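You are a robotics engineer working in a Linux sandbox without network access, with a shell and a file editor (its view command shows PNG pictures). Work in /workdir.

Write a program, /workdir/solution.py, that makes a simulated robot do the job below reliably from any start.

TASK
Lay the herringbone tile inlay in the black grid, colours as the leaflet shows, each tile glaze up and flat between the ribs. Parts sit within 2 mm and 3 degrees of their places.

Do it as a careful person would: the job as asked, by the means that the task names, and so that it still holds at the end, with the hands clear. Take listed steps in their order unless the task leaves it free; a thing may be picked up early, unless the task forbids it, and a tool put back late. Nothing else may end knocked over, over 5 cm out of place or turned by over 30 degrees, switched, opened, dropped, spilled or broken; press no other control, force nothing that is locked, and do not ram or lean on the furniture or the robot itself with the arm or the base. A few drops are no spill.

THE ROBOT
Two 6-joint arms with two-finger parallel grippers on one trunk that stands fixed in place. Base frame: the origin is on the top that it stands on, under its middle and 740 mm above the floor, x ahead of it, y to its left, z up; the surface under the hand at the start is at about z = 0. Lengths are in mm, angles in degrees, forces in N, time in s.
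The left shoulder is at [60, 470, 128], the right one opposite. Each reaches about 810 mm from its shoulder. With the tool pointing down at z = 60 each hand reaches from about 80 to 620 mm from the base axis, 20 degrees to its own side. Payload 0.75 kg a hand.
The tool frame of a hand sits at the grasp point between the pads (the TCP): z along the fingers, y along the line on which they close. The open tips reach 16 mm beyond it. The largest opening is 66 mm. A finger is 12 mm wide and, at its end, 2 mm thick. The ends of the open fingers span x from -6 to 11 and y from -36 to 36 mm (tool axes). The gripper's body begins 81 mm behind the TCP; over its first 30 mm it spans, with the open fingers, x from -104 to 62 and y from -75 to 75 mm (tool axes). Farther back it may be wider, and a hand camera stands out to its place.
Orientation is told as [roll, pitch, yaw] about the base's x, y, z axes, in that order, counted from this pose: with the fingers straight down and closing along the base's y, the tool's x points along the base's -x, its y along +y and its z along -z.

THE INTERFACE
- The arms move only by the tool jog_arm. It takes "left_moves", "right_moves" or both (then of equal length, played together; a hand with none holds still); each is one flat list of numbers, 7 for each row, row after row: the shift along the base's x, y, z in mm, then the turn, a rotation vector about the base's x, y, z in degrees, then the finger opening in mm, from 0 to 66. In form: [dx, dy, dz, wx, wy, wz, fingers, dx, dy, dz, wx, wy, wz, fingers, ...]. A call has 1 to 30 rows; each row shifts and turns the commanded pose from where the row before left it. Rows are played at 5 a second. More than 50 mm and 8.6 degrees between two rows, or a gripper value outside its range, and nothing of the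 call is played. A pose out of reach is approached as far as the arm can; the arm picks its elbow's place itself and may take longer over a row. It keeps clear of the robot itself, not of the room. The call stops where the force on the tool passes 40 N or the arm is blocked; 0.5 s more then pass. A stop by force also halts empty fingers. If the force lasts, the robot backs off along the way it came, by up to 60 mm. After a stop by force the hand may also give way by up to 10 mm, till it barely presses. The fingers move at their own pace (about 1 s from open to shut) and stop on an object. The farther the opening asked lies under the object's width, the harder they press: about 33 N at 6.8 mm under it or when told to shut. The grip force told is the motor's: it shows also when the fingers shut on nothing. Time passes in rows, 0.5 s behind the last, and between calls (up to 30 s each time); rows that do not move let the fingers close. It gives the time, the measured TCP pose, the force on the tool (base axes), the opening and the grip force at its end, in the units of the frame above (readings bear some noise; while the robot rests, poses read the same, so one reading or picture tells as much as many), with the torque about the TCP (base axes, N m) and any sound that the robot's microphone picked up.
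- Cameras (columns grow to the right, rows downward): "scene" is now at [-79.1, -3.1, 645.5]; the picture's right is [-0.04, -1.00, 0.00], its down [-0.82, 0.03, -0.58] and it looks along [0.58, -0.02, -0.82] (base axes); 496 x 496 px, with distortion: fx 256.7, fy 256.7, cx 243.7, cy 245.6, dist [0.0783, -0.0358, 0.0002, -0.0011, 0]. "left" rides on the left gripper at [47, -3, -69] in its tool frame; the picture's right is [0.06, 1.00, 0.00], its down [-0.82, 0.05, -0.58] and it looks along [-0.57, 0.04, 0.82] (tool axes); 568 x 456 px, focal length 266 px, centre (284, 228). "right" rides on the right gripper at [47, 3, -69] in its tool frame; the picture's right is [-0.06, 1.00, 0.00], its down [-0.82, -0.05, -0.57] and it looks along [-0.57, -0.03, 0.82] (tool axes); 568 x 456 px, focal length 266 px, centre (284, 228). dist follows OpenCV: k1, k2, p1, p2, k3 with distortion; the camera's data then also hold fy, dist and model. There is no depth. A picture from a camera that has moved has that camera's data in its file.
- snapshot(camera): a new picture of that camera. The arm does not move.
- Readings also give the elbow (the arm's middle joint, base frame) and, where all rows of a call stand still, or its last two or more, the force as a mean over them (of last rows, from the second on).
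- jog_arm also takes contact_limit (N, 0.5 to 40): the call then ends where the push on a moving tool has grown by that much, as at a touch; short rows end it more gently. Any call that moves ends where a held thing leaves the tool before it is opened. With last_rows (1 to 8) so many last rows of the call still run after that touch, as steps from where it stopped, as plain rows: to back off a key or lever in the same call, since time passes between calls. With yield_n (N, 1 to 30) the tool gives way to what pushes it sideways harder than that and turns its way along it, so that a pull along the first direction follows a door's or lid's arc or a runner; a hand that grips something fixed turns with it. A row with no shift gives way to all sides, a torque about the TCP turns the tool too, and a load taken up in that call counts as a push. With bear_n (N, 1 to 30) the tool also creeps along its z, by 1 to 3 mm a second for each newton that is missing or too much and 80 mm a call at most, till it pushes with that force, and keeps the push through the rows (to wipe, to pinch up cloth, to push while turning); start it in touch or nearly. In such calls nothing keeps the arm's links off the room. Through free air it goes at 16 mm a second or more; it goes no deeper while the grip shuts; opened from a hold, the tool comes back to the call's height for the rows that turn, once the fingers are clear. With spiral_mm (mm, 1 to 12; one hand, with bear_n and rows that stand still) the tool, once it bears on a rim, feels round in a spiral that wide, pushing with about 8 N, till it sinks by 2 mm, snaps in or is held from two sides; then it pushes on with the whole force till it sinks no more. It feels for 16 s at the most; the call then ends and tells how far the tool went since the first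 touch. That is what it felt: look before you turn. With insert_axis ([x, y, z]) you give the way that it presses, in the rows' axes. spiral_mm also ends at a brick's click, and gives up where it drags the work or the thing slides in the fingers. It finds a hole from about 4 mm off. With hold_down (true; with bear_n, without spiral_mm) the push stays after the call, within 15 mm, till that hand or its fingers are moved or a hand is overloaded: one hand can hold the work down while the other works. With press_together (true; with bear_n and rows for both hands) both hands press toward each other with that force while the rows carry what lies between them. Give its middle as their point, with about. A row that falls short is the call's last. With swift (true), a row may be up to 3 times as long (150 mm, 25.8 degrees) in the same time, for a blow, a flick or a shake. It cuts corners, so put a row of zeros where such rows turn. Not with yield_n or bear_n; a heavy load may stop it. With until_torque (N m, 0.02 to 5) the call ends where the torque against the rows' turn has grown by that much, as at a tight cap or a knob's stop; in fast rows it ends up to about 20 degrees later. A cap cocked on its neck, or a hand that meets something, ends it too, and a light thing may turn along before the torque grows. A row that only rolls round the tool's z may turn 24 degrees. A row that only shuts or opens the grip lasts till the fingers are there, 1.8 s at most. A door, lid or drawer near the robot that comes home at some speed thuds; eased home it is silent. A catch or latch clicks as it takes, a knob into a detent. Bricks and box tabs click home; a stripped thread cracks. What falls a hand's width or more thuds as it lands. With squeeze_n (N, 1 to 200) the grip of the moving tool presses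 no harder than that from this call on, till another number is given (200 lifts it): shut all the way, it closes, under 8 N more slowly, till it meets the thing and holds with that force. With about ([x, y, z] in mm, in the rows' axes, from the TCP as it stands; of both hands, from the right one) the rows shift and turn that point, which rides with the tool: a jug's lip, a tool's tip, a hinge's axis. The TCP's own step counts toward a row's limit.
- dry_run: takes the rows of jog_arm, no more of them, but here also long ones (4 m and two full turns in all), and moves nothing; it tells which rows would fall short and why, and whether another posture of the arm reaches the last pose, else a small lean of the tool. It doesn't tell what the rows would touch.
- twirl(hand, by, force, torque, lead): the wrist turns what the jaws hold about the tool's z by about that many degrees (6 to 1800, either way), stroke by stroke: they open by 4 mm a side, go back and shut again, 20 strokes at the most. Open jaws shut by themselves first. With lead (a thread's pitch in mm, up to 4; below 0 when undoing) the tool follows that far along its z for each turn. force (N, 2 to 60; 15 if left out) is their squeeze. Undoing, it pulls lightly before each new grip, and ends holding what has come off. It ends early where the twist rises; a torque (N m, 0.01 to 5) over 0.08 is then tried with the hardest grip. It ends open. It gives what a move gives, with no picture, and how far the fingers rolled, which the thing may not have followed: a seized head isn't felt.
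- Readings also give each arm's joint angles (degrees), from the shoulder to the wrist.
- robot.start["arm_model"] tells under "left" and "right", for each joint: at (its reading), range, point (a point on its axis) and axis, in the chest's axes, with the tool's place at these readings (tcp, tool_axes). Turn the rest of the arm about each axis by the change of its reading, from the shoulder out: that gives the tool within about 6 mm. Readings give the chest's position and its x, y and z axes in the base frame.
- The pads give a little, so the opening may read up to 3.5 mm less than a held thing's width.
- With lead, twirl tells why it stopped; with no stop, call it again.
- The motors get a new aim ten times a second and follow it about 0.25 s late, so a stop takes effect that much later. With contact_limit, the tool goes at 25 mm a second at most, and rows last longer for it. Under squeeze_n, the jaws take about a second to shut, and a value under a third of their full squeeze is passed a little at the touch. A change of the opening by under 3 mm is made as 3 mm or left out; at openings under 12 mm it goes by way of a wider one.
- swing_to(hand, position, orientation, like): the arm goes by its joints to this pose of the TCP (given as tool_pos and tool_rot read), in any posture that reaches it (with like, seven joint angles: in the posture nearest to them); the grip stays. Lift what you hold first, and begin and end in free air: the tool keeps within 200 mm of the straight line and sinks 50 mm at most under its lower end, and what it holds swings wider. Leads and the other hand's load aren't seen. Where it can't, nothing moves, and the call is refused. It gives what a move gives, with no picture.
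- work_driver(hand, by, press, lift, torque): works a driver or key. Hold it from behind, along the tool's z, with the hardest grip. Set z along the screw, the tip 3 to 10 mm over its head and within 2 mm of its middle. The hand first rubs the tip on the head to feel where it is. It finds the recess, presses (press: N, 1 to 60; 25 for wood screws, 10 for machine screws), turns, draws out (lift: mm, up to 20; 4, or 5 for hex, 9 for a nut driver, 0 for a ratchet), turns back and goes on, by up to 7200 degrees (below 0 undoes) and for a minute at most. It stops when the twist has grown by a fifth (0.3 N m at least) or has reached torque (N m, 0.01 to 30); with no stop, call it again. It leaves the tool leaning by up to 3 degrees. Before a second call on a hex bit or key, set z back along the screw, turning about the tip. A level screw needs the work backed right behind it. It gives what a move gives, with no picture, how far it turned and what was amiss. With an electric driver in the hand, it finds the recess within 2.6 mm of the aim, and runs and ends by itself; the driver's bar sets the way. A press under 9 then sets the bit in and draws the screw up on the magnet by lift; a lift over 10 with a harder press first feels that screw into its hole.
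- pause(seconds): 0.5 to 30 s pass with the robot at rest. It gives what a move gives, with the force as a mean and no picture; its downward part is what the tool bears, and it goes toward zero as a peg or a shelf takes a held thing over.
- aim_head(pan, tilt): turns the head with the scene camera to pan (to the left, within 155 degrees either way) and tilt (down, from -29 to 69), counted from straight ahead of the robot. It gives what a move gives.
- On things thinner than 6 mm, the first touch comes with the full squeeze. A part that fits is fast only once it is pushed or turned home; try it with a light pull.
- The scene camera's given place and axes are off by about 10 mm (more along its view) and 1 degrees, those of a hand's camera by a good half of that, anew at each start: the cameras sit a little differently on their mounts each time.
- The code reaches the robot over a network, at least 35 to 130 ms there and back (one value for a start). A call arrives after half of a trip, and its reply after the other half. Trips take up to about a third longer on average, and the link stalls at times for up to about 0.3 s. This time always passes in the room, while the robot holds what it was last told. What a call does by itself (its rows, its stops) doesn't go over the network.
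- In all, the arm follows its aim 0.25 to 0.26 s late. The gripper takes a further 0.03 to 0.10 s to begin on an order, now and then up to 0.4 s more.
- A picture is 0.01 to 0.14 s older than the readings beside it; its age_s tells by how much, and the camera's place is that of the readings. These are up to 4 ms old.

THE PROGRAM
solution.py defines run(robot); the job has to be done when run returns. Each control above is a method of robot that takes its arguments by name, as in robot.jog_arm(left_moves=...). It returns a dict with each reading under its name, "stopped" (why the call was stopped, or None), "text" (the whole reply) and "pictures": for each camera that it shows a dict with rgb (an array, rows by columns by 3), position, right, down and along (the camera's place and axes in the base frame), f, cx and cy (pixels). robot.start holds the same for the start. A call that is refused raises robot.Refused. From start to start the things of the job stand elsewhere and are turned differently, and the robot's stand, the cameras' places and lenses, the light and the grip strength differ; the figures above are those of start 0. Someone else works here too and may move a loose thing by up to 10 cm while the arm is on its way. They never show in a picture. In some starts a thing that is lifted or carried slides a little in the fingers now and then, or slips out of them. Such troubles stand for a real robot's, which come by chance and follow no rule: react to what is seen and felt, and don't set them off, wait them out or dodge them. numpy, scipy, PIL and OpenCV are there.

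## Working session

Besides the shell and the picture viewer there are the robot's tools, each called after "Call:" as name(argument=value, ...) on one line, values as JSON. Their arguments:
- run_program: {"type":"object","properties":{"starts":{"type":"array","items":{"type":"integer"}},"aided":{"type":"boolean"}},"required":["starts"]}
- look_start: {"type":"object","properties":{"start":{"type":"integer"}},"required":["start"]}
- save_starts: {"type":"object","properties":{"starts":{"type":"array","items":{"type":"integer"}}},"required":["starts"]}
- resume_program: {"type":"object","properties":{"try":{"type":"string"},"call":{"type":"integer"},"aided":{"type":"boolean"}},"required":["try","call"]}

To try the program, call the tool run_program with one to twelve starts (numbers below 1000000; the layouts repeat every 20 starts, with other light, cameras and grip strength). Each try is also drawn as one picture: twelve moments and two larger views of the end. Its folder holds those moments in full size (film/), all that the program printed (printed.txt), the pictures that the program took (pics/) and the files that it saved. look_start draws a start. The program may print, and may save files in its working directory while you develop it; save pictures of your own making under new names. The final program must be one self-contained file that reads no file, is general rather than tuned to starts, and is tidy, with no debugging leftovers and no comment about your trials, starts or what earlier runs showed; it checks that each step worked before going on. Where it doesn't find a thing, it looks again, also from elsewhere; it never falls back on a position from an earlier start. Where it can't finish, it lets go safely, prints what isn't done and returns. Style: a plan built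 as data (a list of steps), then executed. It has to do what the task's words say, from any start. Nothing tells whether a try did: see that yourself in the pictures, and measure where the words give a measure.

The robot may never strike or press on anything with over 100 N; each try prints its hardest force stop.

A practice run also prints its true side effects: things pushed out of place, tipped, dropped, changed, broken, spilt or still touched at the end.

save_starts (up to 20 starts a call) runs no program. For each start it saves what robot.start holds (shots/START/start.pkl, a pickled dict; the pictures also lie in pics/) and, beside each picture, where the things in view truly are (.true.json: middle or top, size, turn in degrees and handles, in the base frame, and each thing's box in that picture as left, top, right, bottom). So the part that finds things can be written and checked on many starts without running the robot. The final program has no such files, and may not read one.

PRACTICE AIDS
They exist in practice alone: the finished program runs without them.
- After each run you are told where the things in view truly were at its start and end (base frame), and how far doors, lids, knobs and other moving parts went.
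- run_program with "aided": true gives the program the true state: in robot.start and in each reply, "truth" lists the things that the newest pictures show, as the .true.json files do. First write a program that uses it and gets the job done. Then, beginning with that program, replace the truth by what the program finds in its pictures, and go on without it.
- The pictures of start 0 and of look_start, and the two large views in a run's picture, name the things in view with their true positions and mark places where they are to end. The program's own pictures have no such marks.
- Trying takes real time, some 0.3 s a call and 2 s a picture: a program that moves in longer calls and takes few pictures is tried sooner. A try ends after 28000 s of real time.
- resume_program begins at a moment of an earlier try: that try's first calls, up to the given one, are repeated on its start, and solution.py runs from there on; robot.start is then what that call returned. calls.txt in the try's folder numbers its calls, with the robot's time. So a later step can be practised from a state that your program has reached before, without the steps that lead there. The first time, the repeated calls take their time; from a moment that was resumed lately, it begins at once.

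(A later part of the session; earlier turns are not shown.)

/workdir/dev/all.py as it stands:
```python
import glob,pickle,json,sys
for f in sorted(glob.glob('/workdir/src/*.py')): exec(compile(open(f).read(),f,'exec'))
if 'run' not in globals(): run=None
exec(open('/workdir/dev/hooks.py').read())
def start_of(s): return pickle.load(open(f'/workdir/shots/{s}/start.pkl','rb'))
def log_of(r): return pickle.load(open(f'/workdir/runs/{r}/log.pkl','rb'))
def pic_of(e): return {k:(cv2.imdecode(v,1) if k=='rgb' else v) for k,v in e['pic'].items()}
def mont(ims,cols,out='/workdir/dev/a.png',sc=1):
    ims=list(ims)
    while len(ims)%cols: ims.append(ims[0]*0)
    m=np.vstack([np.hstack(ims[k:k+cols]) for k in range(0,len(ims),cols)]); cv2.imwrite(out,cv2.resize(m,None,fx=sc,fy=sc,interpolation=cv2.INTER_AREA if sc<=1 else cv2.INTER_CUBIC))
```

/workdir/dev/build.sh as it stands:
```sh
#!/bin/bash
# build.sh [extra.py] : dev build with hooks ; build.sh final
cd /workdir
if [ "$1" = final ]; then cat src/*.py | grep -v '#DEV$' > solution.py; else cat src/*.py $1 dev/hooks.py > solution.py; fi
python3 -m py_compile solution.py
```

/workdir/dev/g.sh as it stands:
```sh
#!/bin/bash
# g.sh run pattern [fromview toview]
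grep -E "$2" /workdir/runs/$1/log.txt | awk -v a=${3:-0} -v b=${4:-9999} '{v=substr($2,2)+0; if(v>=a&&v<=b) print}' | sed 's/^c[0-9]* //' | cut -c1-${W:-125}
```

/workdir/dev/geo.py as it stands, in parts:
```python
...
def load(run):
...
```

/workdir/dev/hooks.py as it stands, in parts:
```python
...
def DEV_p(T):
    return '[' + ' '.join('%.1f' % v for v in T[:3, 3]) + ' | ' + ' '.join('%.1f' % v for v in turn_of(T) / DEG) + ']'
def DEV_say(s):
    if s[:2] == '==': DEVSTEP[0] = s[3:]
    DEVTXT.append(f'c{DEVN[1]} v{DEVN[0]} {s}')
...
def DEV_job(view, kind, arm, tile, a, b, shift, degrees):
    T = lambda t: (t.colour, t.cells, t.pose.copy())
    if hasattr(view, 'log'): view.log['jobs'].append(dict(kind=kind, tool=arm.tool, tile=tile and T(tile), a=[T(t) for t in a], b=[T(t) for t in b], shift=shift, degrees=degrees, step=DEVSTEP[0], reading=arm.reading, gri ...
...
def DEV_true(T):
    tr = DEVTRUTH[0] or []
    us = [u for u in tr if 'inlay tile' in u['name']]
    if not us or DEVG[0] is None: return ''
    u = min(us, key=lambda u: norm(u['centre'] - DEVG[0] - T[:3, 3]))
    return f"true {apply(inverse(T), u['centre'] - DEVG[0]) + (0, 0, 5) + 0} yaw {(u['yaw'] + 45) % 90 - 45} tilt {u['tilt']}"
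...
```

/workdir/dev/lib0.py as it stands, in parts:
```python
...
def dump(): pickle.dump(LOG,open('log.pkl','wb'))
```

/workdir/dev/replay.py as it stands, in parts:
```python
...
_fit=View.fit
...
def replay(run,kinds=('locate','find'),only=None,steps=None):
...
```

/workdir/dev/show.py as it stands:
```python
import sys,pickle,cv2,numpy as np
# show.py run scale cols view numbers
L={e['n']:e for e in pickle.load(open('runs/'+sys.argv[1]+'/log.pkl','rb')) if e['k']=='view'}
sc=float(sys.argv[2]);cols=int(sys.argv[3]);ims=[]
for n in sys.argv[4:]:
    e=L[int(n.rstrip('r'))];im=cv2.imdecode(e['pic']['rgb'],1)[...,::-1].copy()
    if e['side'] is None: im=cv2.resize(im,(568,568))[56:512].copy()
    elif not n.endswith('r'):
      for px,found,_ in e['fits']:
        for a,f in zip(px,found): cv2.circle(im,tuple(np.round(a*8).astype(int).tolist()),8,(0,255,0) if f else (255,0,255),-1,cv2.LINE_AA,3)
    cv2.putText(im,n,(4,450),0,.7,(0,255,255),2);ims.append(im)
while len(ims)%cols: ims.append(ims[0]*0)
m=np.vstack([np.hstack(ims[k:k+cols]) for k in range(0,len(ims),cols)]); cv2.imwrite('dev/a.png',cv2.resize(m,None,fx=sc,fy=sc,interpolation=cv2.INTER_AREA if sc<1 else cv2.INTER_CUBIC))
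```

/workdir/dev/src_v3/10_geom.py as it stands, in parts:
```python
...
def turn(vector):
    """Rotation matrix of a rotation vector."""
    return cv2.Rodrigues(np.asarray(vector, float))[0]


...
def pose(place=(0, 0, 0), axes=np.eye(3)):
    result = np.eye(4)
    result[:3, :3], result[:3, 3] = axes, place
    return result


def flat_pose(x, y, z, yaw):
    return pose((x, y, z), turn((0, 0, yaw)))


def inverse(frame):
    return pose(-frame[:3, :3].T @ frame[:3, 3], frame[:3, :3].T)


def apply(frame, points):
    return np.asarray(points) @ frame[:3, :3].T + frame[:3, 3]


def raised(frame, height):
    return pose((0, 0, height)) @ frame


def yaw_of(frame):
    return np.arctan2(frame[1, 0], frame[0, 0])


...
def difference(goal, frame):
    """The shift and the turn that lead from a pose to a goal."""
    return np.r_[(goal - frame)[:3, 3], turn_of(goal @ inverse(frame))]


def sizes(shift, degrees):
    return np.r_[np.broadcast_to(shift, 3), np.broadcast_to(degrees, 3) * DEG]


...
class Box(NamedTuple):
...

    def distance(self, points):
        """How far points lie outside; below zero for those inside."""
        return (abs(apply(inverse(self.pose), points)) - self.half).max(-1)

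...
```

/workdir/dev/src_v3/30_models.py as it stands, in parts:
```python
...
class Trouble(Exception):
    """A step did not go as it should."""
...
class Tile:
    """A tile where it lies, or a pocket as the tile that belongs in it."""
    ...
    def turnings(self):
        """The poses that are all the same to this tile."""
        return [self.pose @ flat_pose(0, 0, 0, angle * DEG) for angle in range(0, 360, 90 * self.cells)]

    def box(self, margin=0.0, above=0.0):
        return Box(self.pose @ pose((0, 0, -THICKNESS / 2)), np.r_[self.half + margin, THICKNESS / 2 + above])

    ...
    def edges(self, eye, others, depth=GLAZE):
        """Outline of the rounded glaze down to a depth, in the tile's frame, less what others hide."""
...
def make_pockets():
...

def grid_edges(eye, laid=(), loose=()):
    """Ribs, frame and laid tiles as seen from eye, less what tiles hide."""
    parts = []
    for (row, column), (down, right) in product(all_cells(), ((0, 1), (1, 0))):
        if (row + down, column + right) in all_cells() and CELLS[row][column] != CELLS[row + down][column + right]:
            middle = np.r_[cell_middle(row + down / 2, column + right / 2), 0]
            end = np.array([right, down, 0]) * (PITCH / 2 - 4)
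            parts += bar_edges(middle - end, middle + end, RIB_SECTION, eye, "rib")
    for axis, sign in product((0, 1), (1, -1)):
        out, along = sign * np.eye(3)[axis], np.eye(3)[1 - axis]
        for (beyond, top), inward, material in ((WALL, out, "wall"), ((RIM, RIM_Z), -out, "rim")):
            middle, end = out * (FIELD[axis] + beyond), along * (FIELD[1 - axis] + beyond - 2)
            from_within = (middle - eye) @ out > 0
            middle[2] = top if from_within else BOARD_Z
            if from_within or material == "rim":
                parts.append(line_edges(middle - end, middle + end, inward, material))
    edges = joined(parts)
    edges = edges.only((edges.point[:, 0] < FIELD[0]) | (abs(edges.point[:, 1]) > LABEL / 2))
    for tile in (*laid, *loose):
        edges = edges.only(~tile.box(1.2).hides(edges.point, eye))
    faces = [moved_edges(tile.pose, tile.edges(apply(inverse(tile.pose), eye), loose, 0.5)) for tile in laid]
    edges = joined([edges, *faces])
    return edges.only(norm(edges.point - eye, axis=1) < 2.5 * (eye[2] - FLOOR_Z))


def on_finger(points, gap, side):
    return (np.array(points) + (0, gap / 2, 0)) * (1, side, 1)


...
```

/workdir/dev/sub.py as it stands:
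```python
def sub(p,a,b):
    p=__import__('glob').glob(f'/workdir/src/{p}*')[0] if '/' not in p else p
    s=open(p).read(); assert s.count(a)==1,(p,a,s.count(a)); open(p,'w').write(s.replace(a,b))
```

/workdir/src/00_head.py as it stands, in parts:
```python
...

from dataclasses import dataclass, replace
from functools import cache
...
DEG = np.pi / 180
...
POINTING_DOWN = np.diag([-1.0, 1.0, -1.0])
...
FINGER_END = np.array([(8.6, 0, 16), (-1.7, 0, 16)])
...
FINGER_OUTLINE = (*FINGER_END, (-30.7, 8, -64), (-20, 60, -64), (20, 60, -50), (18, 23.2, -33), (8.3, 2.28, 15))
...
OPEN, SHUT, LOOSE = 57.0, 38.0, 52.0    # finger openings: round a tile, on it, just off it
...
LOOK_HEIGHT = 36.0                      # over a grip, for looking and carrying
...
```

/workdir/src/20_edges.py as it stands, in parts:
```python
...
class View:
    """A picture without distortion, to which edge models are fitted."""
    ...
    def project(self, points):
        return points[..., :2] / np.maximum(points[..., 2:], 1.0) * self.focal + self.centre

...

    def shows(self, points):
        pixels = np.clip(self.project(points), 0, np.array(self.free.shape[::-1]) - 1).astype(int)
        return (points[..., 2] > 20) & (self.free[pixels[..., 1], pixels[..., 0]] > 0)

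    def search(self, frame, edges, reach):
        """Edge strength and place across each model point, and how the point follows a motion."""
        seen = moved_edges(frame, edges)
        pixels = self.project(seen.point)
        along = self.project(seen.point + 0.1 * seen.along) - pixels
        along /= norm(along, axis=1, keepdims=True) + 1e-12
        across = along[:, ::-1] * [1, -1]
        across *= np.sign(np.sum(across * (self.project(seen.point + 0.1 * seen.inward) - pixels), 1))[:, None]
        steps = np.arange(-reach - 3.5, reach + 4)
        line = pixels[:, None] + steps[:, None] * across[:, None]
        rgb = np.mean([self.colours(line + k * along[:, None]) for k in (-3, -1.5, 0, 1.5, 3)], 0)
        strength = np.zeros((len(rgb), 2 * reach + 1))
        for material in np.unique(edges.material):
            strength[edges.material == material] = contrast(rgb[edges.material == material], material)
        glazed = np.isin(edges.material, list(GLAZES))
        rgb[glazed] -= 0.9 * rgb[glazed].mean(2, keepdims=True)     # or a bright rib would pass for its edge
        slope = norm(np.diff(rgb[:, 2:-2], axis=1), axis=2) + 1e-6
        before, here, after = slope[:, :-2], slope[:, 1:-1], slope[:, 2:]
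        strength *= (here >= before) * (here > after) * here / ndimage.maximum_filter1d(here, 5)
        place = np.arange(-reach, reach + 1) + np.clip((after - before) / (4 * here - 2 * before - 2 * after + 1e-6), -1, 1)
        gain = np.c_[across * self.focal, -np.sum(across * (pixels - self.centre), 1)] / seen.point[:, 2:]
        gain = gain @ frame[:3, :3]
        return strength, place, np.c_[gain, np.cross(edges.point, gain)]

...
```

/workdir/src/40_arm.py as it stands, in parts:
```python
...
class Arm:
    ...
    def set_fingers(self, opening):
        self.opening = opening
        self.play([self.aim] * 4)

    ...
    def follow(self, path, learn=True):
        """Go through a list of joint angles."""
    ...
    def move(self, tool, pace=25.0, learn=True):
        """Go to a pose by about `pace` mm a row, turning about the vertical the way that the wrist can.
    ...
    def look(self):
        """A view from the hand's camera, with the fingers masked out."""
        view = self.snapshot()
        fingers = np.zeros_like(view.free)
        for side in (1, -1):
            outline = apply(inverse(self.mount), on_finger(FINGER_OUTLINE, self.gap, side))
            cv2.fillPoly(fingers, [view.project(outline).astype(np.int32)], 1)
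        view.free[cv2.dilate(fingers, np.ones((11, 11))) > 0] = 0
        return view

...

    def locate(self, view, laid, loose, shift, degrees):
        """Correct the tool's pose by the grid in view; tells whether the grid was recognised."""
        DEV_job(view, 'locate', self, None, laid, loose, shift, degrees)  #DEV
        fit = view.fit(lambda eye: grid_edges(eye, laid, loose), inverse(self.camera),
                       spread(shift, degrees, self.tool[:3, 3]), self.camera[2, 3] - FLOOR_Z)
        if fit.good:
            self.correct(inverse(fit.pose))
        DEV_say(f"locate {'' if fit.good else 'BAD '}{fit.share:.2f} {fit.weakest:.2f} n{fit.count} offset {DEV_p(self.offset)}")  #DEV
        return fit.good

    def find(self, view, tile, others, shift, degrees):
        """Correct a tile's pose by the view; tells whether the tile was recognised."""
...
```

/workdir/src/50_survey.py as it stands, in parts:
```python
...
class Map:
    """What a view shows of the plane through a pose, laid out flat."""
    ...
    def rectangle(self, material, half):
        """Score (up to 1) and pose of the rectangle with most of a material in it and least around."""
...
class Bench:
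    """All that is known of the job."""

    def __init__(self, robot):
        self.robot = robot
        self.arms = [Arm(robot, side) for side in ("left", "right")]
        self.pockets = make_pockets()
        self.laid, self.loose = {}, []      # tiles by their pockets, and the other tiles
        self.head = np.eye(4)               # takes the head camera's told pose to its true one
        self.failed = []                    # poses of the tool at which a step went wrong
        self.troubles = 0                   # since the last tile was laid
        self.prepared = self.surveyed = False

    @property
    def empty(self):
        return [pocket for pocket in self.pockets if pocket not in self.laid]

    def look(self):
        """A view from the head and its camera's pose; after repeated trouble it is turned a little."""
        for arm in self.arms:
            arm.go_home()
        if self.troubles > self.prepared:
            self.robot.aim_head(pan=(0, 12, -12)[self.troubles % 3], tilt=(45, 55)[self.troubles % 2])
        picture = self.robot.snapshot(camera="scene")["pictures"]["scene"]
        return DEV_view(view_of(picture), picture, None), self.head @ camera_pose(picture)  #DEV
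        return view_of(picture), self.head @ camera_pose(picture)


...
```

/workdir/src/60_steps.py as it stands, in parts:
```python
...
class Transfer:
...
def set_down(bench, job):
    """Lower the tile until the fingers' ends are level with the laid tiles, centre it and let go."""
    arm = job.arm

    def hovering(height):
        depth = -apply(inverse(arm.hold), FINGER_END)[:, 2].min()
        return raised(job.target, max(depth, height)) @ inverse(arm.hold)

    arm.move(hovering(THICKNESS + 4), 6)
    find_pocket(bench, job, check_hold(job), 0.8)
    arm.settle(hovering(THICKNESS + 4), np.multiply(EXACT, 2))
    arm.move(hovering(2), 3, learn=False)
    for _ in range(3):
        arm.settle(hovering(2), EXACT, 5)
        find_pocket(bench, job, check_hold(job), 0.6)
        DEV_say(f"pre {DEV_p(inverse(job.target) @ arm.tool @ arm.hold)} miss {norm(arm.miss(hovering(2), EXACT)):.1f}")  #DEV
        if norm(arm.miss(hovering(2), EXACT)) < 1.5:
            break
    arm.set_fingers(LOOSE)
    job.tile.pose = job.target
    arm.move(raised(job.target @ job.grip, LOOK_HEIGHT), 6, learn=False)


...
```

```bash
cd /workdir && python3 dev/show.py 015_start28 1 2 31 68 && cat dev/replay.py dev/t_seat.py dev/t_seatview.py
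```

```text
# replay(run) yields (entry, job, view, fit/ok) re-running the logged vision jobs with the current code
exec(open('/workdir/dev/all.py').read())
class RArm(Arm):
    def __init__(s,e,j):
        s.side=e['side']; s.mount=e['mount']; s.gap=e['gap']; s.grid=j['grid']; s.reading=j['reading']; s.offset=np.eye(4); s.e=e
        s.correct(j['tool']@s.mount)
    def snapshot(s): return view_of(pic_of(s.e))
_fit=View.fit
def fit2(s,*a,**k):
    s.result=_fit(s,*a,**k); return s.result
View.fit=fit2
def replay(run,kinds=('locate','find'),only=None,steps=None):
    for e in log_of(run):
        if e['k']!='view' or not e['side'] or (only and e['n'] not in only): continue
        seen=set()
        for j in e['jobs']:
            if j['kind'] not in kinds or j['kind'] in seen or (steps and j['step'] not in steps): continue
            seen.add(j['kind'])
            arm=RArm(e,j); v=arm.look(); A=[Tile(*t) for t in j['a']]; B=[Tile(*t) for t in j['b']]; v.last=None
            if j['kind']=='locate': ok=arm.locate(v,A,B,j['shift'],j['degrees']); t=None
            else: t=Tile(*j['tile']); ok=arm.find(v,t,A,j['shift'],j['degrees'])
            yield e,j,arm,v,t,ok
def draw(v,e):
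    im=pic_of(e)['rgb'][...,::-1].copy()
    if v.last:
        frame,edges,place,found,st,miss=v.last
        for a,f in zip(v.project(apply(frame,edges.point)),found): cv2.circle(im,tuple(np.round(a*8).astype(int).tolist()),8,(0,255,0) if f else (255,0,255),-1,cv2.LINE_AA,3)
    cv2.putText(im,str(e['n']),(4,450),0,.7,(0,255,255),2); return im
# tile fit benchmark: seat views (seated vs perched), hold repeatability
exec(open('/workdir/dev/replay.py').read())
def truth_of(run,e,j,t,G={}):
    if run not in G: G[run]=next(np.array(u['centre'])*(1,1,0) for x in log_of(run) if x['k']=='view' for u in x['truth'] if u['name']=='setting grid')
    return min((u for u in e['truth'] if 'inlay tile' in u['name']),key=lambda u:norm(u['centre']-G[run]-t.pose[:3,3]))
def bench_seat(runs,verbose=False):
    S=[];P=[];H=[];K=[];bad=[]
    for run in runs:
        last=None
        for e,j,arm,v,t,ok in replay(run,('find',)):
            if not ok: bad.append(f"{run[:3]}.{run[9:]}:{e['n']}"); continue
            if j['step']=='seat':
                if run=='012_start5' and e['n']>46: continue
                u=truth_of(run,e,j,t); d=difference(inverse(j['tile'][2])@t.pose,np.eye(4))/sizes(1,1)
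                (S if u['centre'][2]<23.5 else P).append(d)
                if verbose and (u['centre'][2]>23.5 or abs(d[2:5]).max()>1): print(run,e['n'],t,d,u['centre'][2],u['tilt'])
            elif j['step'] in('carry','set_down'):
                h=inverse(arm.tool)@t.pose
                if j['step']=='set_down': H.append(difference(inverse(last)@h,np.eye(4))/sizes(1,1))
                if verbose and j['step']=='set_down' and abs(H[-1]).max()>0.8: print('hold',run,e['n'],t,H[-1])
                last=h
    S=np.array(S);H=np.array(H)
    print('seated',len(S),'mean',S.mean(0),'sd',S.std(0),'max',abs(S).max(0)); print('hold',len(H),'sd',H.std(0),'max',abs(H).max(0),'bad',bad)
if __name__=='__main__': bench_seat(sys.argv[1:],True)
exec(open('/workdir/dev/replay.py').read())
ims=[]
for a in sys.argv[1:]:
    r,n=a.split(':')
    for e,j,arm,v,t,ok in replay(r,('find',),[int(n)]):
        frame,edges,place,found,st,miss=v.last; px=v.project(apply(frame,edges.point))
        c=(px.max(0)+px.min(0))/2; sc=3; W,H=190,300
        M=np.array([[sc,0,-sc*(c[0]-W/2)],[0,sc,-sc*(c[1]-H/2)]])
        im=cv2.warpAffine(pic_of(e)['rgb'][...,::-1].copy(),M,(W*sc,H*sc),flags=cv2.INTER_CUBIC)
        for p,f in zip(px,found): cv2.circle(im,tuple(np.round((M@np.r_[p,1])*8).astype(int).tolist()),10,(0,255,255) if f else (255,0,255),-1,cv2.LINE_AA,3)
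        ims.append(im); print(a,DEVTXT[-1][6:],'st %.2f'%st.mean())
mont(ims,3)
```

View /workdir/dev/a.png

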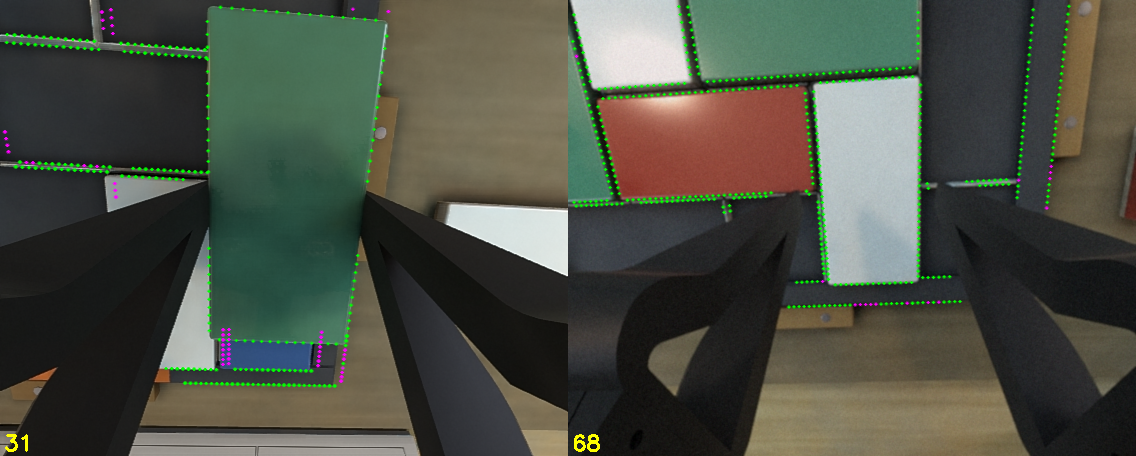

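```bash
cd /workdir && dev/g.sh 015_start28 "locate" 20 40 && cat > /tmp/t.py <<'EOF'
exec(open('/workdir/dev/replay.py').read())
_fo=View.fit_once
def fo(s,model,guess,motions,distance):
    r=_fo(s,model,guess,motions,distance); print('  once %.1f'%abs(motions[:3,:3]).max(),'share %.2f weak %.2f n%d'%(r.share,r.weakest,r.count),DEV_p(inverse(r.pose)@inverse(MOUNT)@pose(axes=POINTING_DOWN))); return r
View.fit_once=fo
e=[e for e in log_of('015_start28') if e['k']=='view' and e['n']==31][0]; MOUNT=e['mount']; print(DEV_p(e['tool']@pose(axes=POINTING_DOWN)))
for e,j,arm,v,t,ok in replay('015_start28',('locate',),[31]):
    print(DEVTXT[-1])
    arm.locate(v,[Tile(*t) for t in j['a']],[Tile(*t) for t in j['b']],6,2)
EOF
python3 /tmp/t.py
```

```text
v20 locate 0.98 0.98 n506 offset [9.2 5.1 2.7 | 3.2 -1.5 0.8]
v24 locate 0.99 0.98 n361 offset [2.3 5.6 -3.9 | 3.8 -0.2 -0.5]
v25 locate 1.00 1.00 n229 offset [1.9 5.3 -4.0 | 3.8 -0.1 -0.6]
v26 locate 1.00 1.00 n189 offset [1.5 5.2 -3.8 | 3.8 -0.1 -0.7]
v27 locate 1.00 0.99 n451 offset [2.3 5.0 -4.6 | 3.9 -0.1 -0.4]
v31 locate BAD 0.76 0.09 n161 offset [2.3 5.0 -4.6 | 3.9 -0.1 -0.4]
v31 locate BAD 0.76 0.07 n161 offset [2.3 5.0 -4.6 | 3.9 -0.1 -0.4]
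v36 locate 0.90 0.71 n237 offset [9.9 5.1 1.8 | 3.3 -0.8 0.1]
v37 locate 0.99 0.99 n193 offset [9.3 5.4 2.1 | 3.3 -1.1 -0.1]
v38 locate 0.99 0.98 n174 offset [8.9 5.2 2.2 | 3.3 -1.2 -0.1]
v39 locate 0.99 0.99 n172 offset [9.0 5.3 2.1 | 3.3 -1.3 -0.0]
v40 locate 0.99 0.99 n312 offset [9.1 5.7 2.3 | 3.4 -1.3 0.2]
[10.0 104.0 73.0 | 0.5 22.1 -0.2]
  once 3.0 share 0.76 weak 0.09 n161 [12.9 103.5 77.9 | 0.8 21.7 -0.1]
  once 6.0 share 0.75 weak 0.05 n160 [13.0 103.3 78.1 | 1.0 21.8 -0.1]
  once 3.0 share 0.77 weak 0.08 n161 [13.0 103.2 78.1 | 1.0 21.8 -0.1]
  once 10.5 share 0.76 weak 0.06 n161 [13.0 103.1 78.1 | 1.0 21.8 -0.1]
  once 3.0 share 0.76 weak 0.08 n161 [13.0 103.1 78.1 | 1.0 21.8 -0.1]
c0 v0 locate BAD 0.76 0.09 n161 offset [2.3 5.0 -4.6 | 3.9 -0.1 -0.4]
  once 6.0 share 0.76 weak 0.06 n161 [13.0 103.2 78.1 | 1.0 21.8 -0.1]
  once 12.0 share 0.77 weak 0.43 n189 [12.9 107.6 78.0 | 0.9 21.7 -0.1]
  once 6.0 share 0.77 weak 0.43 n188 [13.0 107.6 78.1 | 1.0 21.8 -0.1]
  once 21.0 share 0.76 weak 0.06 n161 [13.0 103.1 78.1 | 1.0 21.8 -0.1]
  once 6.0 share 0.76 weak 0.06 n161 [13.0 103.1 78.1 | 1.0 21.8 -0.1]
```

```bash
cd /workdir && cat > dev/t_grid.py <<'EOF'
exec(open('/workdir/dev/all.py').read())
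for run in sys.argv[1:]:
    last=None; out=[]; G=None; P=make_pockets()
    for e in log_of(run):
        if e['k']!='view' or not e['truth']: continue
        for u in e['truth']:
            if u['name']=='setting grid':
                if G is None: G=np.array(u['centre'])
                c=tuple((np.array(u['centre'])-G)[:2].astype(int).tolist())
                if c!=last: out.append(f"v{e['n']}{(e['jobs'] or [{}])[0].get('step','')[:5]}{c}")
                last=c; n=e['n']
        T=e['truth']
    d=np.array([min(((np.array(u['centre'])-G)[:2]-p.pose[:2,3] for p in P),key=norm) for u in T if 'inlay tile' in u['name']])
    print(run,' '.join(out)[:200],'| last seen v%d'%n,'mean tile',d.mean(0),'max',abs(d).max(0))
EOF
python3 dev/t_grid.py 011_start1 015_start28 015_start3 015_start13 015_start17 015_start11 015_start16
```

```text
011_start1 v3align(0, 0) v33seat(1, -1) v81seat(0, -1) v95seat(1, 1) | last seen v128 mean tile [0.75 1.  ] max [2. 2.]
015_start28 v3align(0, 0) v61seat(1, 0) v77seat(1, 1) | last seen v99 mean tile [0.75 1.  ] max [1. 1.]
015_start3 v3align(0, 0) v56seat(1, 0) v70seat(1, 1) | last seen v96 mean tile [0.58 0.83] max [1. 1.]
015_start13 v3align(0, 0) v69seat(0, 1) v78seat(1, 1) | last seen v93 mean tile [0.75 0.42] max [1. 1.]
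015_start17 v3align(0, 0) v33seat(0, -1) v55seat(1, -1) v69seat(1, 1) | last seen v90 mean tile [0.75 0.83] max [1. 2.]
015_start11 v3align(0, 0) v92seat(1, 1) | last seen v92 mean tile [0.67 0.67] max [1. 1.]
015_start16 v3align(0, 0) v69seat(1, 1) | last seen v90 mean tile [0.5  0.67] max [1. 1.]
```

```bash
cd /workdir && cat dev/t_loc.py dev/t_loc2.py && cat > /tmp/e3.py <<'EOF'
exec(open('/workdir/dev/sub.py').read())
sub('00', "from dataclasses import", "from copy import copy\nfrom dataclasses import")
sub('20', '''    def shows(self, points):
        pixels = np.clip(self.project(points), 0, np.array(self.free.shape[::-1]) - 1).astype(int)
        return (points[..., 2] > 20) & (self.free[pixels[..., 1], pixels[..., 0]] > 0)
''', '''    def is_free(self, pixels):
        pixels = np.clip(pixels, 0, np.array(self.free.shape[::-1]) - 1).astype(int)
        return self.free[pixels[..., 1], pixels[..., 0]] > 0

    def shows(self, points):
        return (points[..., 2] > 20) & self.is_free(self.project(points))

    def without(self, outline, margin):
        """The same view with an outline of pixels masked out."""
        view, outlines = copy(self), [np.int32(outline)]
        view.free = cv2.polylines(cv2.fillPoly(self.free.copy(), outlines, 0), outlines, True, 0, 2 * margin)
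        return view
''')
sub('20', """        strength *= (here >= before) * (here > after) * here / ndimage.maximum_filter1d(here, 5)
""", """        strength *= (here >= before) * (here > after) * here / ndimage.maximum_filter1d(here, 5)
        strength *= self.is_free((line[:, 3:-4] + line[:, 4:-3]) / 2)
""")
sub('30', '''def grid_edges(eye, laid=(), loose=()):
    """Ribs, frame and laid tiles as seen from eye, less what tiles hide."""''', '''def grid_edges(eye, laid=()):
    """Ribs, frame and laid tiles as seen from eye, less what these tiles hide."""''')
sub('30', "for tile in (*laid, *loose):", "for tile in laid:")
sub('30', "tile.edges(apply(inverse(tile.pose), eye), loose, 0.5)", "tile.edges(apply(inverse(tile.pose), eye), [], 0.5)")
sub('10', '''    def distance(self, points):''', '''    @property
    def corners(self):
        return apply(self.pose, list(product((1, -1), repeat=3)) * self.half)

    def distance(self, points):''')
sub('40', '''        fingers = np.zeros_like(view.free)
        for side in (1, -1):
            outline = apply(inverse(self.mount), on_finger(FINGER_OUTLINE, self.gap, side))
            cv2.fillPoly(fingers, [view.project(outline).astype(np.int32)], 1)
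        view.free[cv2.dilate(fingers, np.ones((11, 11))) > 0] = 0
        return view''', '''        for side in (1, -1):
            view = view.without(view.project(apply(inverse(self.mount), on_finger(FINGER_OUTLINE, self.gap, side))), 5)
        return view''')
sub('40', '''    def locate(self, view, laid, loose, shift, degrees):
        """Correct the tool's pose by the grid in view; tells whether the grid was recognised."""
        DEV_job(view, 'locate', self, None, laid, loose, shift, degrees)  #DEV
        fit = view.fit(lambda eye: grid_edges(eye, laid, loose), inverse(self.camera),''', '''    def locate(self, view, laid, hiding, shift, degrees):
        """Correct the tool's pose by the grid in view; tells whether the grid was recognised."""
        DEV_job(view, 'locate', self, None, laid, hiding, shift, degrees)  #DEV
        for tile in hiding:
            corners = view.project(apply(inverse(self.camera), tile.box().corners))
            view = view.without(cv2.convexHull(np.int32(corners)), 3)
        fit = view.fit(lambda eye: grid_edges(eye, laid), inverse(self.camera),''')
sub('60', '''    """Lower the tile until the fingers' ends are level with the laid tiles, centre it and let go."""''',
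 '''    """Lower the tile until the fingers' ends are just above the laid tiles, centre it and let go."""''')
sub('60', '''    def hovering(height):
        depth = -apply(inverse(arm.hold), FINGER_END)[:, 2].min()
        return raised(job.target, max(depth, height)) @ inverse(arm.hold)''', '''    def hovering(height=2):
        depth = -apply(inverse(arm.hold), FINGER_END)[:, 2].min()
        return raised(job.target, max(depth + 2, height)) @ inverse(arm.hold)''')
s=open('/workdir/src/60_steps.py').read(); open('/workdir/src/60_steps.py','w').write(s.replace('hovering(2)','hovering()'))
sub('/workdir/dev/replay.py', "    s.result=_fit(s,*a,**k); return s.result", "    r=_fit(s,*a,**k); View.result=r; View.last=r.last; return r")
sub('/workdir/dev/replay.py', "; v.last=None\n", "; View.last=None\n")
EOF
cat > dev/t_loc3.py <<'EOF'
# all locate jobs of given steps: share/weakest stats and result poses saved for comparison
exec(open('/workdir/dev/replay.py').read())
R={}
for run in sys.argv[2:]:
    for e,j,arm,v,t,ok in replay(run,('locate',),None,('carry',)):
        r=v.result; R[run,e['n']]=(r.share,r.weakest,r.count,*difference(arm.tool,j['tool'])/sizes(1,1))
A=np.array(list(R.values())); print(len(A),'share',np.sort(A[:,0])[:6],'weak',np.sort(A[:,1])[:6],'n',np.sort(A[:,2])[:3]); print('change sd',A[:,3:].std(0),'max',abs(A[:,3:]).max(0))
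pickle.dump(R,open(f'/tmp/loc_{sys.argv[1]}.pkl','wb'))
EOF
time python3 dev/t_loc3.py old 015_start28 015_start3 015_start13 015_start17 015_start11 015_start16 && python3 /tmp/e3.py && python3 dev/t_loc3.py new 015_start28 015_start3 015_start13 015_start17 015_start11 015_start16
```

```text
exec(open('/workdir/dev/replay.py').read())
for e,j,arm,v,t,ok in replay(sys.argv[1],('locate',)):
    f=v.result; print(e['n'],e['side'][0],j['step'][:5],len(j['a']),f'{f.share:.2f} {f.weakest:.2f} {f.count}',DEV_p(arm.offset),'' if ok else 'BAD')
# robustness of locate against wrong guesses: t_loc2.py sigma steps runs...
exec(open('/workdir/dev/replay.py').read())
from multiprocessing import Pool
cv2.setNumThreads(1)
sig=float(sys.argv[1]); steps=sys.argv[2].split(',')
def one(run):
    rng=np.random.default_rng(1); out=[]
    for e,j,arm,v,t,ok in replay(run,('locate',),steps=steps):
        A=[Tile(*t) for t in j['a']]; held=j['step']!='seat'; hold=inverse(j['tool'])@j['b'][0][2]; R=[]
        base=arm.offset.copy(); R.append((v.result.share,ok,arm.offset,v.result))
        for k in range(6):
            arm.offset=pose(base[:3,3]+rng.normal(0,sig,3),turn(rng.normal(0,.6*DEG,3))@base[:3,:3])
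            B=[Tile(*j['b'][0][:2],arm.tool@hold if held else j['b'][0][2])]
            ok=arm.locate(v,A,B,3,0.7); R.append((v.result.share,ok,arm.offset,v.result))
        ref=max(R,key=lambda r:r[0]); err=[norm((r[2]-ref[2])[:3,3]) if r[1] else -1 for r in R]
        out.append(err[1:])
        if max(err)>1.2 or min(err)<0 or ref[0]<0.85: print(run,e['n'],len(A),'ref %.2f n%d'%(ref[0],ref[3].count),' '.join('%.1f(%.2f,%.2f)'%(x,r[0],r[3].weakest) for x,r in zip(err,R) if x>1.2 or x<0),flush=True)
    return out
t0=time.time()
E=np.concatenate(Pool(2).map(one,sys.argv[3:])).ravel()
print(len(E),'rejected',(E<0).sum(),'wrong',(E>1.2).sum(),'median',np.median(E),'%.0fs'%(time.time()-t0))
73 share [0.76 0.77 0.78 0.82 0.84 0.85] weak [0.09 0.5  0.62 0.71 0.71 0.72] n [102. 121. 122.]
change sd [2.81 2.87 3.46 0.79 0.75 0.58] max [ 7.61 10.83 10.33  3.24  2.06  2.13]
73 share [0.83 0.84 0.85 0.86 0.87 0.87] weak [0.62 0.73 0.73 0.75 0.76 0.77] n [103. 121. 122.]
change sd [2.82 2.94 3.51 0.78 0.76 0.58] max [ 7.64 10.86 10.32  3.23  2.06  2.16]
real	0m14.715s
user	0m28.427s
sys	0m0.726s
```

```bash
cd /workdir && grep -n "def without" src/20_edges.py && grep -c "hovering()" src/60_steps.py && python3 - <<'EOF'
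import pickle,numpy as np
a,b=(pickle.load(open(f'/tmp/loc_{k}.pkl','rb')) for k in('old','new'))
for k in a:
    d=np.subtract(a[k],b[k])
    if abs(d[3:6]).max()>0.8: print(k,np.round(a[k],2),np.round(b[k],2))
EOF
timeout 560 python3 dev/t_loc2.py 4 carry 015_start28 015_start3 015_start13 015_start17 015_start11 015_start16 | tail -25
```

```text
114:    def without(self, outline, margin):
4
('015_start28', 31) [ 7.60e-01  9.00e-02  1.61e+02  0.00e+00 -0.00e+00  0.00e+00 -0.00e+00
 -0.00e+00  0.00e+00] [ 9.80e-01  9.70e-01  1.91e+02  2.80e+00  3.67e+00  4.93e+00  3.80e-01
 -4.20e-01  2.00e-02]
015_start3 45 5 ref 1.00 n122 1.4(0.98,0.98)
015_start3 60 7 ref 0.94 n164 1.4(0.92,0.91)
015_start28 95 11 ref 0.84 n308 
015_start3 81 10 ref 0.93 n157 1.4(0.90,0.85)
015_start3 93 11 ref 0.96 n125 1.4(0.96,0.96) 1.3(0.94,0.93) 1.2(0.90,0.90)
015_start13 45 5 ref 1.00 n156 1.4(0.96,0.92)
015_start17 44 5 ref 0.99 n148 1.2(0.98,0.98)
015_start13 73 9 ref 0.99 n109 1.3(0.95,0.94) 1.3(0.97,0.95)
015_start17 59 7 ref 0.93 n202 1.5(0.91,0.86)
015_start13 90 11 ref 0.92 n307 1.3(0.89,0.85)
015_start11 44 5 ref 1.00 n133 1.3(0.99,0.99)
015_start11 74 9 ref 0.99 n167 1.4(0.97,0.97)
015_start16 45 5 ref 1.00 n122 2.2(0.97,0.94)
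015_start11 89 11 ref 0.95 n311 1.7(0.91,0.86)
015_start16 59 7 ref 0.96 n184 1.3(0.92,0.88)
015_start16 66 8 ref 0.99 n216 1.2(0.97,0.94) 1.2(0.98,0.95)
015_start16 73 9 ref 0.88 n157 1.4(0.84,0.76)
438 rejected 0 wrong 20 median 0.18660372565439487 113s
```

```bash
cd /workdir && cat > dev/t_sight.py <<'EOF'
# robustness of the first look at a loose tile: t_sight.py sigma runs...
exec(open('/workdir/dev/replay.py').read())
from multiprocessing import Pool
cv2.setNumThreads(1)
sig=float(sys.argv[1])
def one(run):
    rng=np.random.default_rng(1); out=[]
    for e,j,arm,v,t,ok in replay(run,('find',),steps=['sight']):
        if not ok: continue
        ref=inverse(arm.camera)@t.pose; base=arm.offset.copy(); flat=flat_pose(*t.pose[:3,3],yaw_of(t.pose))
        nat=difference(t.pose,j['tile'][2])/sizes(1,1)
        for k in range(5):
            arm.offset=pose(base[:3,3]+rng.normal(0,sig,3),turn(rng.normal(0,1*DEG,3))@base[:3,:3])
            tile=replace(t,pose=flat@flat_pose(*rng.normal(0,4,2),0,rng.normal(0,4*DEG)))
            score,place=Map(v,arm.camera,tile.pose,tile.half+45,2).rectangle(tile.colour,tile.half)
            if score>0.5: tile.pose=max(replace(tile,pose=place).turnings(),key=lambda x:x[:,0]@tile.pose[:,0])
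            ok=arm.find(v,tile,[],3,(2.5,2.5,3))
            d=difference(inverse(ref)@inverse(arm.camera)@tile.pose,np.eye(4))/sizes(1,1)
            out.append([ok,score,*d,*nat])
            if not ok or abs(d).max()>2.5: print(run,e['n'],tile,ok,'%.2f'%score,'share %.2f'%v.result.share,d.round(1),'dz %.1f'%(arm.offset-base)[2,3],flush=True)
    return out
A=np.concatenate(Pool(2).map(one,sys.argv[2:])); print(len(A),'rejected',(A[:,0]==0).sum(),'low score',(A[:,1]<=.5).sum(),'sd',A[A[:,0]>0,2:8].std(0),'natural max',abs(A[:,8:]).max(0))
EOF
timeout 560 python3 dev/t_sight.py 5 015_start28 015_start3 015_start13 015_start17 015_start11 015_start16 | tail -25
```

```text
015_start17 20 square yellow tile True 0.91 share 1.00 [ 0.5  0.2  1.2 -3.2  2.3  0.5] dz -4.2
370 rejected 0 low score 0 sd [0.09 0.05 0.27 0.59 0.47 0.12] natural max [ 1.85  3.86 12.7   1.56  1.66  3.32]
```

```bash
cd /workdir && cat > dev/trial6.py <<'EOF'


_carry = carry; RNG = [None]; DONE = set()
def carry(bench, job):
    if RNG[0] is None: RNG[0] = np.random.default_rng(int(abs(bench.robot.start['left_tool_pos'][1]) * 10))
    r, arm = RNG[0], job.arm
    if job.pocket in DONE or DONE.add(job.pocket) or r.random() > 0.5: return _carry(bench, job)
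    f = r.uniform(0.1, 0.95); follow = arm.follow
    arm.follow = lambda path, learn: follow(path[:max(1, int(f * len(path)))], False)
    try: arm.move(raised(job.target, LOOK_HEIGHT) @ inverse(arm.hold))
    finally: del arm.follow
    T = arm.tool @ arm.hold
    arm.set_fingers(OPEN); arm.set_fingers(SHUT); arm.look()
    DEV_say(f"DROP {job.tile} for {'ABCDEFGHIJKL'[bench.pockets.index(job.pocket)]} at {DEV_p(T)} {DEV_true(pose((*T[:2, 3], 23)))}")
    raise Trouble("dropped on purpose")
EOF
dev/build.sh dev/trial6.py
```

```text
(no output)
```

Call:
run_program(starts=[4,9,12,19], aided=true)

```text
start 4: the program ran to its end; ended at 633 s after 399 calls; force stops 0; side effects: none; picture: runs/016_start4/film.png
truly, at the start (base frame, mm): square inlay tile middle [435.0, 372.0, 18.0], turned -90.0 degrees; long inlay tile middle [416.0, 260.0, 18.0], turned -90.0 degrees; square inlay tile middle [347.0, -311.0, 18.0], turned -93.0 degrees; long inlay tile middle [497.0, -220.0, 18.0], turned -90.0 degrees; long inlay tile middle [254.0, -220.0, 18.0], turned -90.0 degrees; long inlay tile middle [335.0, 260.0, 18.0], turned -90.0 degrees; long inlay tile middle [335.0, -220.0, 18.0], turned -90.0 degrees; long inlay tile middle [254.0, 260.0, 18.0], turned -90.0 degrees; long inlay tile middle [509.0, 266.0, 18.0], turned -89.0 degrees; long inlay tile middle [416.0, -220.0, 18.0], turned -90.0 degrees; square inlay tile middle [320.0, 381.0, 18.0], turned -67.0 degrees; square inlay tile middle [435.0, -332.0, 18.0], turned -90.0 degrees; setting grid middle [385.0, 20.0, 17.0], turned -90.0 degrees; tile work board middle [375.0, 20.0, 10.0], turned -90.0 degrees; inlay leaflet middle [665.0, 60.0, 133.0], turned -90.0 degrees
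truly, at the end (base frame, mm): square inlay tile middle [463.0, 125.0, 23.0], turned -89.0 degrees; long inlay tile middle [307.0, 98.0, 23.0], turned -90.0 degrees; square inlay tile middle [307.0, 20.0, 23.0], turned 0.0 degrees; long inlay tile middle [463.0, -58.0, 23.0], turned -90.0 degrees; long inlay tile middle [412.0, -6.0, 23.0], turned 90.0 degrees; long inlay tile middle [385.0, 124.0, 23.0], turned 0.0 degrees; long inlay tile middle [385.0, -84.0, 23.0], turned 0.0 degrees; long inlay tile middle [359.0, 47.0, 23.0], turned -90.0 degrees; long inlay tile middle [438.0, 72.0, 23.0], turned 0.0 degrees; long inlay tile middle [334.0, -32.0, 23.0], turned 0.0 degrees; square inlay tile middle [463.0, 21.0, 23.0], turned 0.0 degrees; square inlay tile middle [307.0, -84.0, 23.0], turned -90.0 degrees; drop cloth middle [479.0, -539.0, 25.0], its own corners [[558.0, -636.0, 7.0], [511.0, -542.0, 1.0], [560.0, -462.0, 40.0], [396.0, -536.0, 3.0]], 16% lying open
Trouble in carry: dropped on purpose
Trouble in carry: dropped on purpose
Trouble in carry: dropped on purpose
Trouble in carry: dropped on purpose
Trouble in carry: dropped on purpose
All tiles lie flat in their pockets.

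start 9: the program ran to its end; ended at 593 s after 366 calls; force stops 0; side effects: none; picture: runs/016_start9/film.png
truly, at the start (base frame, mm): square inlay tile middle [435.0, 322.0, 18.0], turned -90.0 degrees; long inlay tile middle [416.0, 210.0, 18.0], turned -90.0 degrees; square inlay tile middle [335.0, -382.0, 18.0], turned -90.0 degrees; long inlay tile middle [497.0, -270.0, 18.0], turned -90.0 degrees; long inlay tile middle [254.0, -270.0, 18.0], turned -90.0 degrees; long inlay tile middle [335.0, 210.0, 18.0], turned -90.0 degrees; long inlay tile middle [335.0, -270.0, 18.0], turned -90.0 degrees; long inlay tile middle [236.0, 229.0, 18.0], turned -107.0 degrees; long inlay tile middle [512.0, 239.0, 18.0], turned 99.0 degrees; long inlay tile middle [416.0, -270.0, 18.0], turned -90.0 degrees; square inlay tile middle [335.0, 322.0, 18.0], turned -90.0 degrees; square inlay tile middle [452.0, -374.0, 18.0], turned -118.0 degrees; setting grid middle [385.0, -30.0, 17.0], turned -90.0 degrees; tile work board middle [375.0, -30.0, 10.0], turned -90.0 degrees; inlay leaflet middle [659.0, -58.0, 133.0], turned -91.0 degrees; drop cloth middle [478.0, -590.0, 25.0], its own corners [[558.0, -687.0, 7.0], [511.0, -593.0, 1.0], [560.0, -512.0, 40.0], [396.0, -586.0, 3.0]], 16% lying open
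truly, at the end (base frame, mm): square inlay tile middle [463.0, 74.0, 23.0], turned -90.0 degrees; long inlay tile middle [437.0, 22.0, 23.0], turned -180.0 degrees; square inlay tile middle [463.0, -30.0, 23.0], turned -90.0 degrees; long inlay tile middle [463.0, -108.0, 23.0], turned -90.0 degrees; long inlay tile middle [411.0, -56.0, 23.0], turned -90.0 degrees; long inlay tile middle [385.0, 74.0, 23.0], turned 180.0 degrees; long inlay tile middle [385.0, -134.0, 23.0], turned 0.0 degrees; long inlay tile middle [360.0, -5.0, 23.0], turned -90.0 degrees; long inlay tile middle [307.0, 47.0, 23.0], turned 90.0 degrees; long inlay tile middle [333.0, -82.0, 23.0], turned 0.0 degrees; square inlay tile middle [307.0, -30.0, 23.0], turned 0.0 degrees; square inlay tile middle [307.0, -134.0, 23.0], turned -90.0 degrees; drop cloth middle [478.0, -590.0, 25.0], its own corners [[558.0, -687.0, 7.0], [511.0, -593.0, 1.0], [560.0, -512.0, 40.0], [396.0, -586.0, 3.0]], 16% lying open
Trouble in carry: dropped on purpose
Trouble in carry: dropped on purpose
Trouble in carry: dropped on purpose
Trouble in carry: dropped on purpose
All tiles lie flat in their pockets.

start 12: the program ran to its end; ended at 702 s after 400 calls; force stops 0; side effects: none; picture: runs/016_start12/film.png
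truly, at the start (base frame, mm): square inlay tile middle [435.0, 322.0, 18.0], turned -90.0 degrees; long inlay tile middle [416.0, 210.0, 18.0], turned -90.0 degrees; square inlay tile middle [335.0, -382.0, 18.0], turned -90.0 degrees; long inlay tile middle [497.0, -270.0, 18.0], turned -90.0 degrees; long inlay tile middle [236.0, -286.0, 18.0], turned -173.0 degrees; long inlay tile middle [335.0, 210.0, 18.0], turned -90.0 degrees; long inlay tile middle [335.0, -270.0, 18.0], turned -90.0 degrees; long inlay tile middle [254.0, 210.0, 18.0], turned -90.0 degrees; long inlay tile middle [497.0, 210.0, 18.0], turned -90.0 degrees; long inlay tile middle [416.0, -270.0, 18.0], turned -90.0 degrees; square inlay tile middle [335.0, 322.0, 18.0], turned -90.0 degrees; square inlay tile middle [435.0, -382.0, 18.0], turned -90.0 degrees; setting grid middle [385.0, -30.0, 17.0], turned -90.0 degrees; tile work board middle [375.0, -30.0, 10.0], turned -90.0 degrees; inlay leaflet middle [655.0, -30.0, 133.0], turned -90.0 degrees; drop cloth middle [478.0, -590.0, 25.0], its own corners [[558.0, -687.0, 7.0], [511.0, -593.0, 1.0], [560.0, -512.0, 40.0], [396.0, -586.0, 3.0]], 16% lying open
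truly, at the end (base frame, mm): square inlay tile middle [464.0, 74.0, 23.0], turned -90.0 degrees; long inlay tile middle [437.0, 22.0, 23.0], turned -180.0 degrees; square inlay tile middle [463.0, -30.0, 23.0], turned -90.0 degrees; long inlay tile middle [463.0, -108.0, 23.0], turned -90.0 degrees; long inlay tile middle [411.0, -55.0, 23.0], turned 90.0 degrees; long inlay tile middle [385.0, 74.0, 23.0], turned 180.0 degrees; long inlay tile middle [385.0, -133.0, 23.0], turned -180.0 degrees; long inlay tile middle [359.0, -4.0, 23.0], turned -90.0 degrees; long inlay tile middle [307.0, 49.0, 23.0], turned -90.0 degrees; long inlay tile middle [333.0, -81.0, 23.0], turned 0.0 degrees; square inlay tile middle [307.0, -29.0, 23.0], turned 180.0 degrees; square inlay tile middle [307.0, -133.0, 23.0], turned 0.0 degrees; drop cloth middle [478.0, -590.0, 25.0], its own corners [[558.0, -687.0, 7.0], [511.0, -593.0, 1.0], [560.0, -512.0, 40.0], [396.0, -586.0, 3.0]], 16% lying open
Trouble in carry: dropped on purpose
Trouble in carry: dropped on purpose
Trouble in carry: dropped on purpose
Trouble in carry: dropped on purpose
Trouble in carry: dropped on purpose
Trouble in seat: the long white tile does not go in
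All tiles lie flat in their pockets.

start 19: the program ran to its end; ended at 902 s after 456 calls; force stops 0; side effects: none; picture: runs/016_start19/film.png
truly, at the start (base frame, mm): square inlay tile middle [435.0, 322.0, 18.0], turned -90.0 degrees; long inlay tile middle [416.0, 210.0, 18.0], turned -90.0 degrees; square inlay tile middle [353.0, -399.0, 18.0], turned -179.0 degrees; long inlay tile middle [497.0, -270.0, 18.0], turned -90.0 degrees; long inlay tile middle [254.0, -270.0, 18.0], turned -90.0 degrees; long inlay tile middle [335.0, 210.0, 18.0], turned -90.0 degrees; long inlay tile middle [335.0, -270.0, 18.0], turned -90.0 degrees; long inlay tile middle [254.0, 210.0, 18.0], turned -90.0 degrees; long inlay tile middle [504.0, 244.0, 18.0], turned 96.0 degrees; long inlay tile middle [416.0, -270.0, 18.0], turned -90.0 degrees; square inlay tile middle [318.0, 335.0, 18.0], turned -6.0 degrees; square inlay tile middle [435.0, -382.0, 18.0], turned -90.0 degrees; setting grid middle [385.0, -30.0, 17.0], turned -90.0 degrees; tile work board middle [375.0, -30.0, 10.0], turned -90.0 degrees; inlay leaflet middle [659.0, -18.0, 133.0], turned -91.0 degrees
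truly, at the end (base frame, mm): square inlay tile middle [463.0, 74.0, 23.0], turned -91.0 degrees; long inlay tile middle [438.0, 22.0, 23.0], turned 180.0 degrees; square inlay tile middle [463.0, -30.0, 23.0], turned 0.0 degrees; long inlay tile middle [463.0, -108.0, 23.0], turned -90.0 degrees; long inlay tile middle [411.0, -56.0, 23.0], turned -90.0 degrees; long inlay tile middle [385.0, 74.0, 23.0], turned -180.0 degrees; long inlay tile middle [386.0, -134.0, 23.0], turned 0.0 degrees; long inlay tile middle [359.0, -4.0, 23.0], turned -90.0 degrees; long inlay tile middle [307.0, 48.0, 23.0], turned 90.0 degrees; long inlay tile middle [333.0, -82.0, 23.0], turned 0.0 degrees; square inlay tile middle [305.0, 9.0, 34.0], turned -83.0 degrees; square inlay tile middle [435.0, -382.0, 18.0], turned -90.0 degrees; setting grid middle [385.0, -30.0, 17.0], turned -90.0 degrees; tile work board middle [375.0, -30.0, 10.0], turned -90.0 degrees; inlay leaflet middle [659.0, -18.0, 133.0], turned -91.0 degrees
Trouble in carry: dropped on purpose
Trouble in carry: dropped on purpose
Trouble in carry: dropped on purpose
Trouble in carry: dropped on purpose
Trouble in carry: dropped on purpose
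Trouble in carry: dropped on purpose
Trouble in sight: the long white tile is not where it was
Trouble in carry: dropped on purpose
Trouble in sight: the square yellow tile is not where it was
Trouble in sight: the square yellow tile is not where it was
Trouble in sight: the square yellow tile is not where it was
Trouble in sight: the square yellow tile is not where it was
Trouble in sight: the square yellow tile is not where it was
Trouble in sight: the square yellow tile is not where it was
Trouble in sight: the square yellow tile is not where it was
Trouble in sight: the square yellow tile is not where it was
Trouble in sight: the square yellow tile is not where it was
Not done, still to be laid: square yellow tile, square blue tile
```

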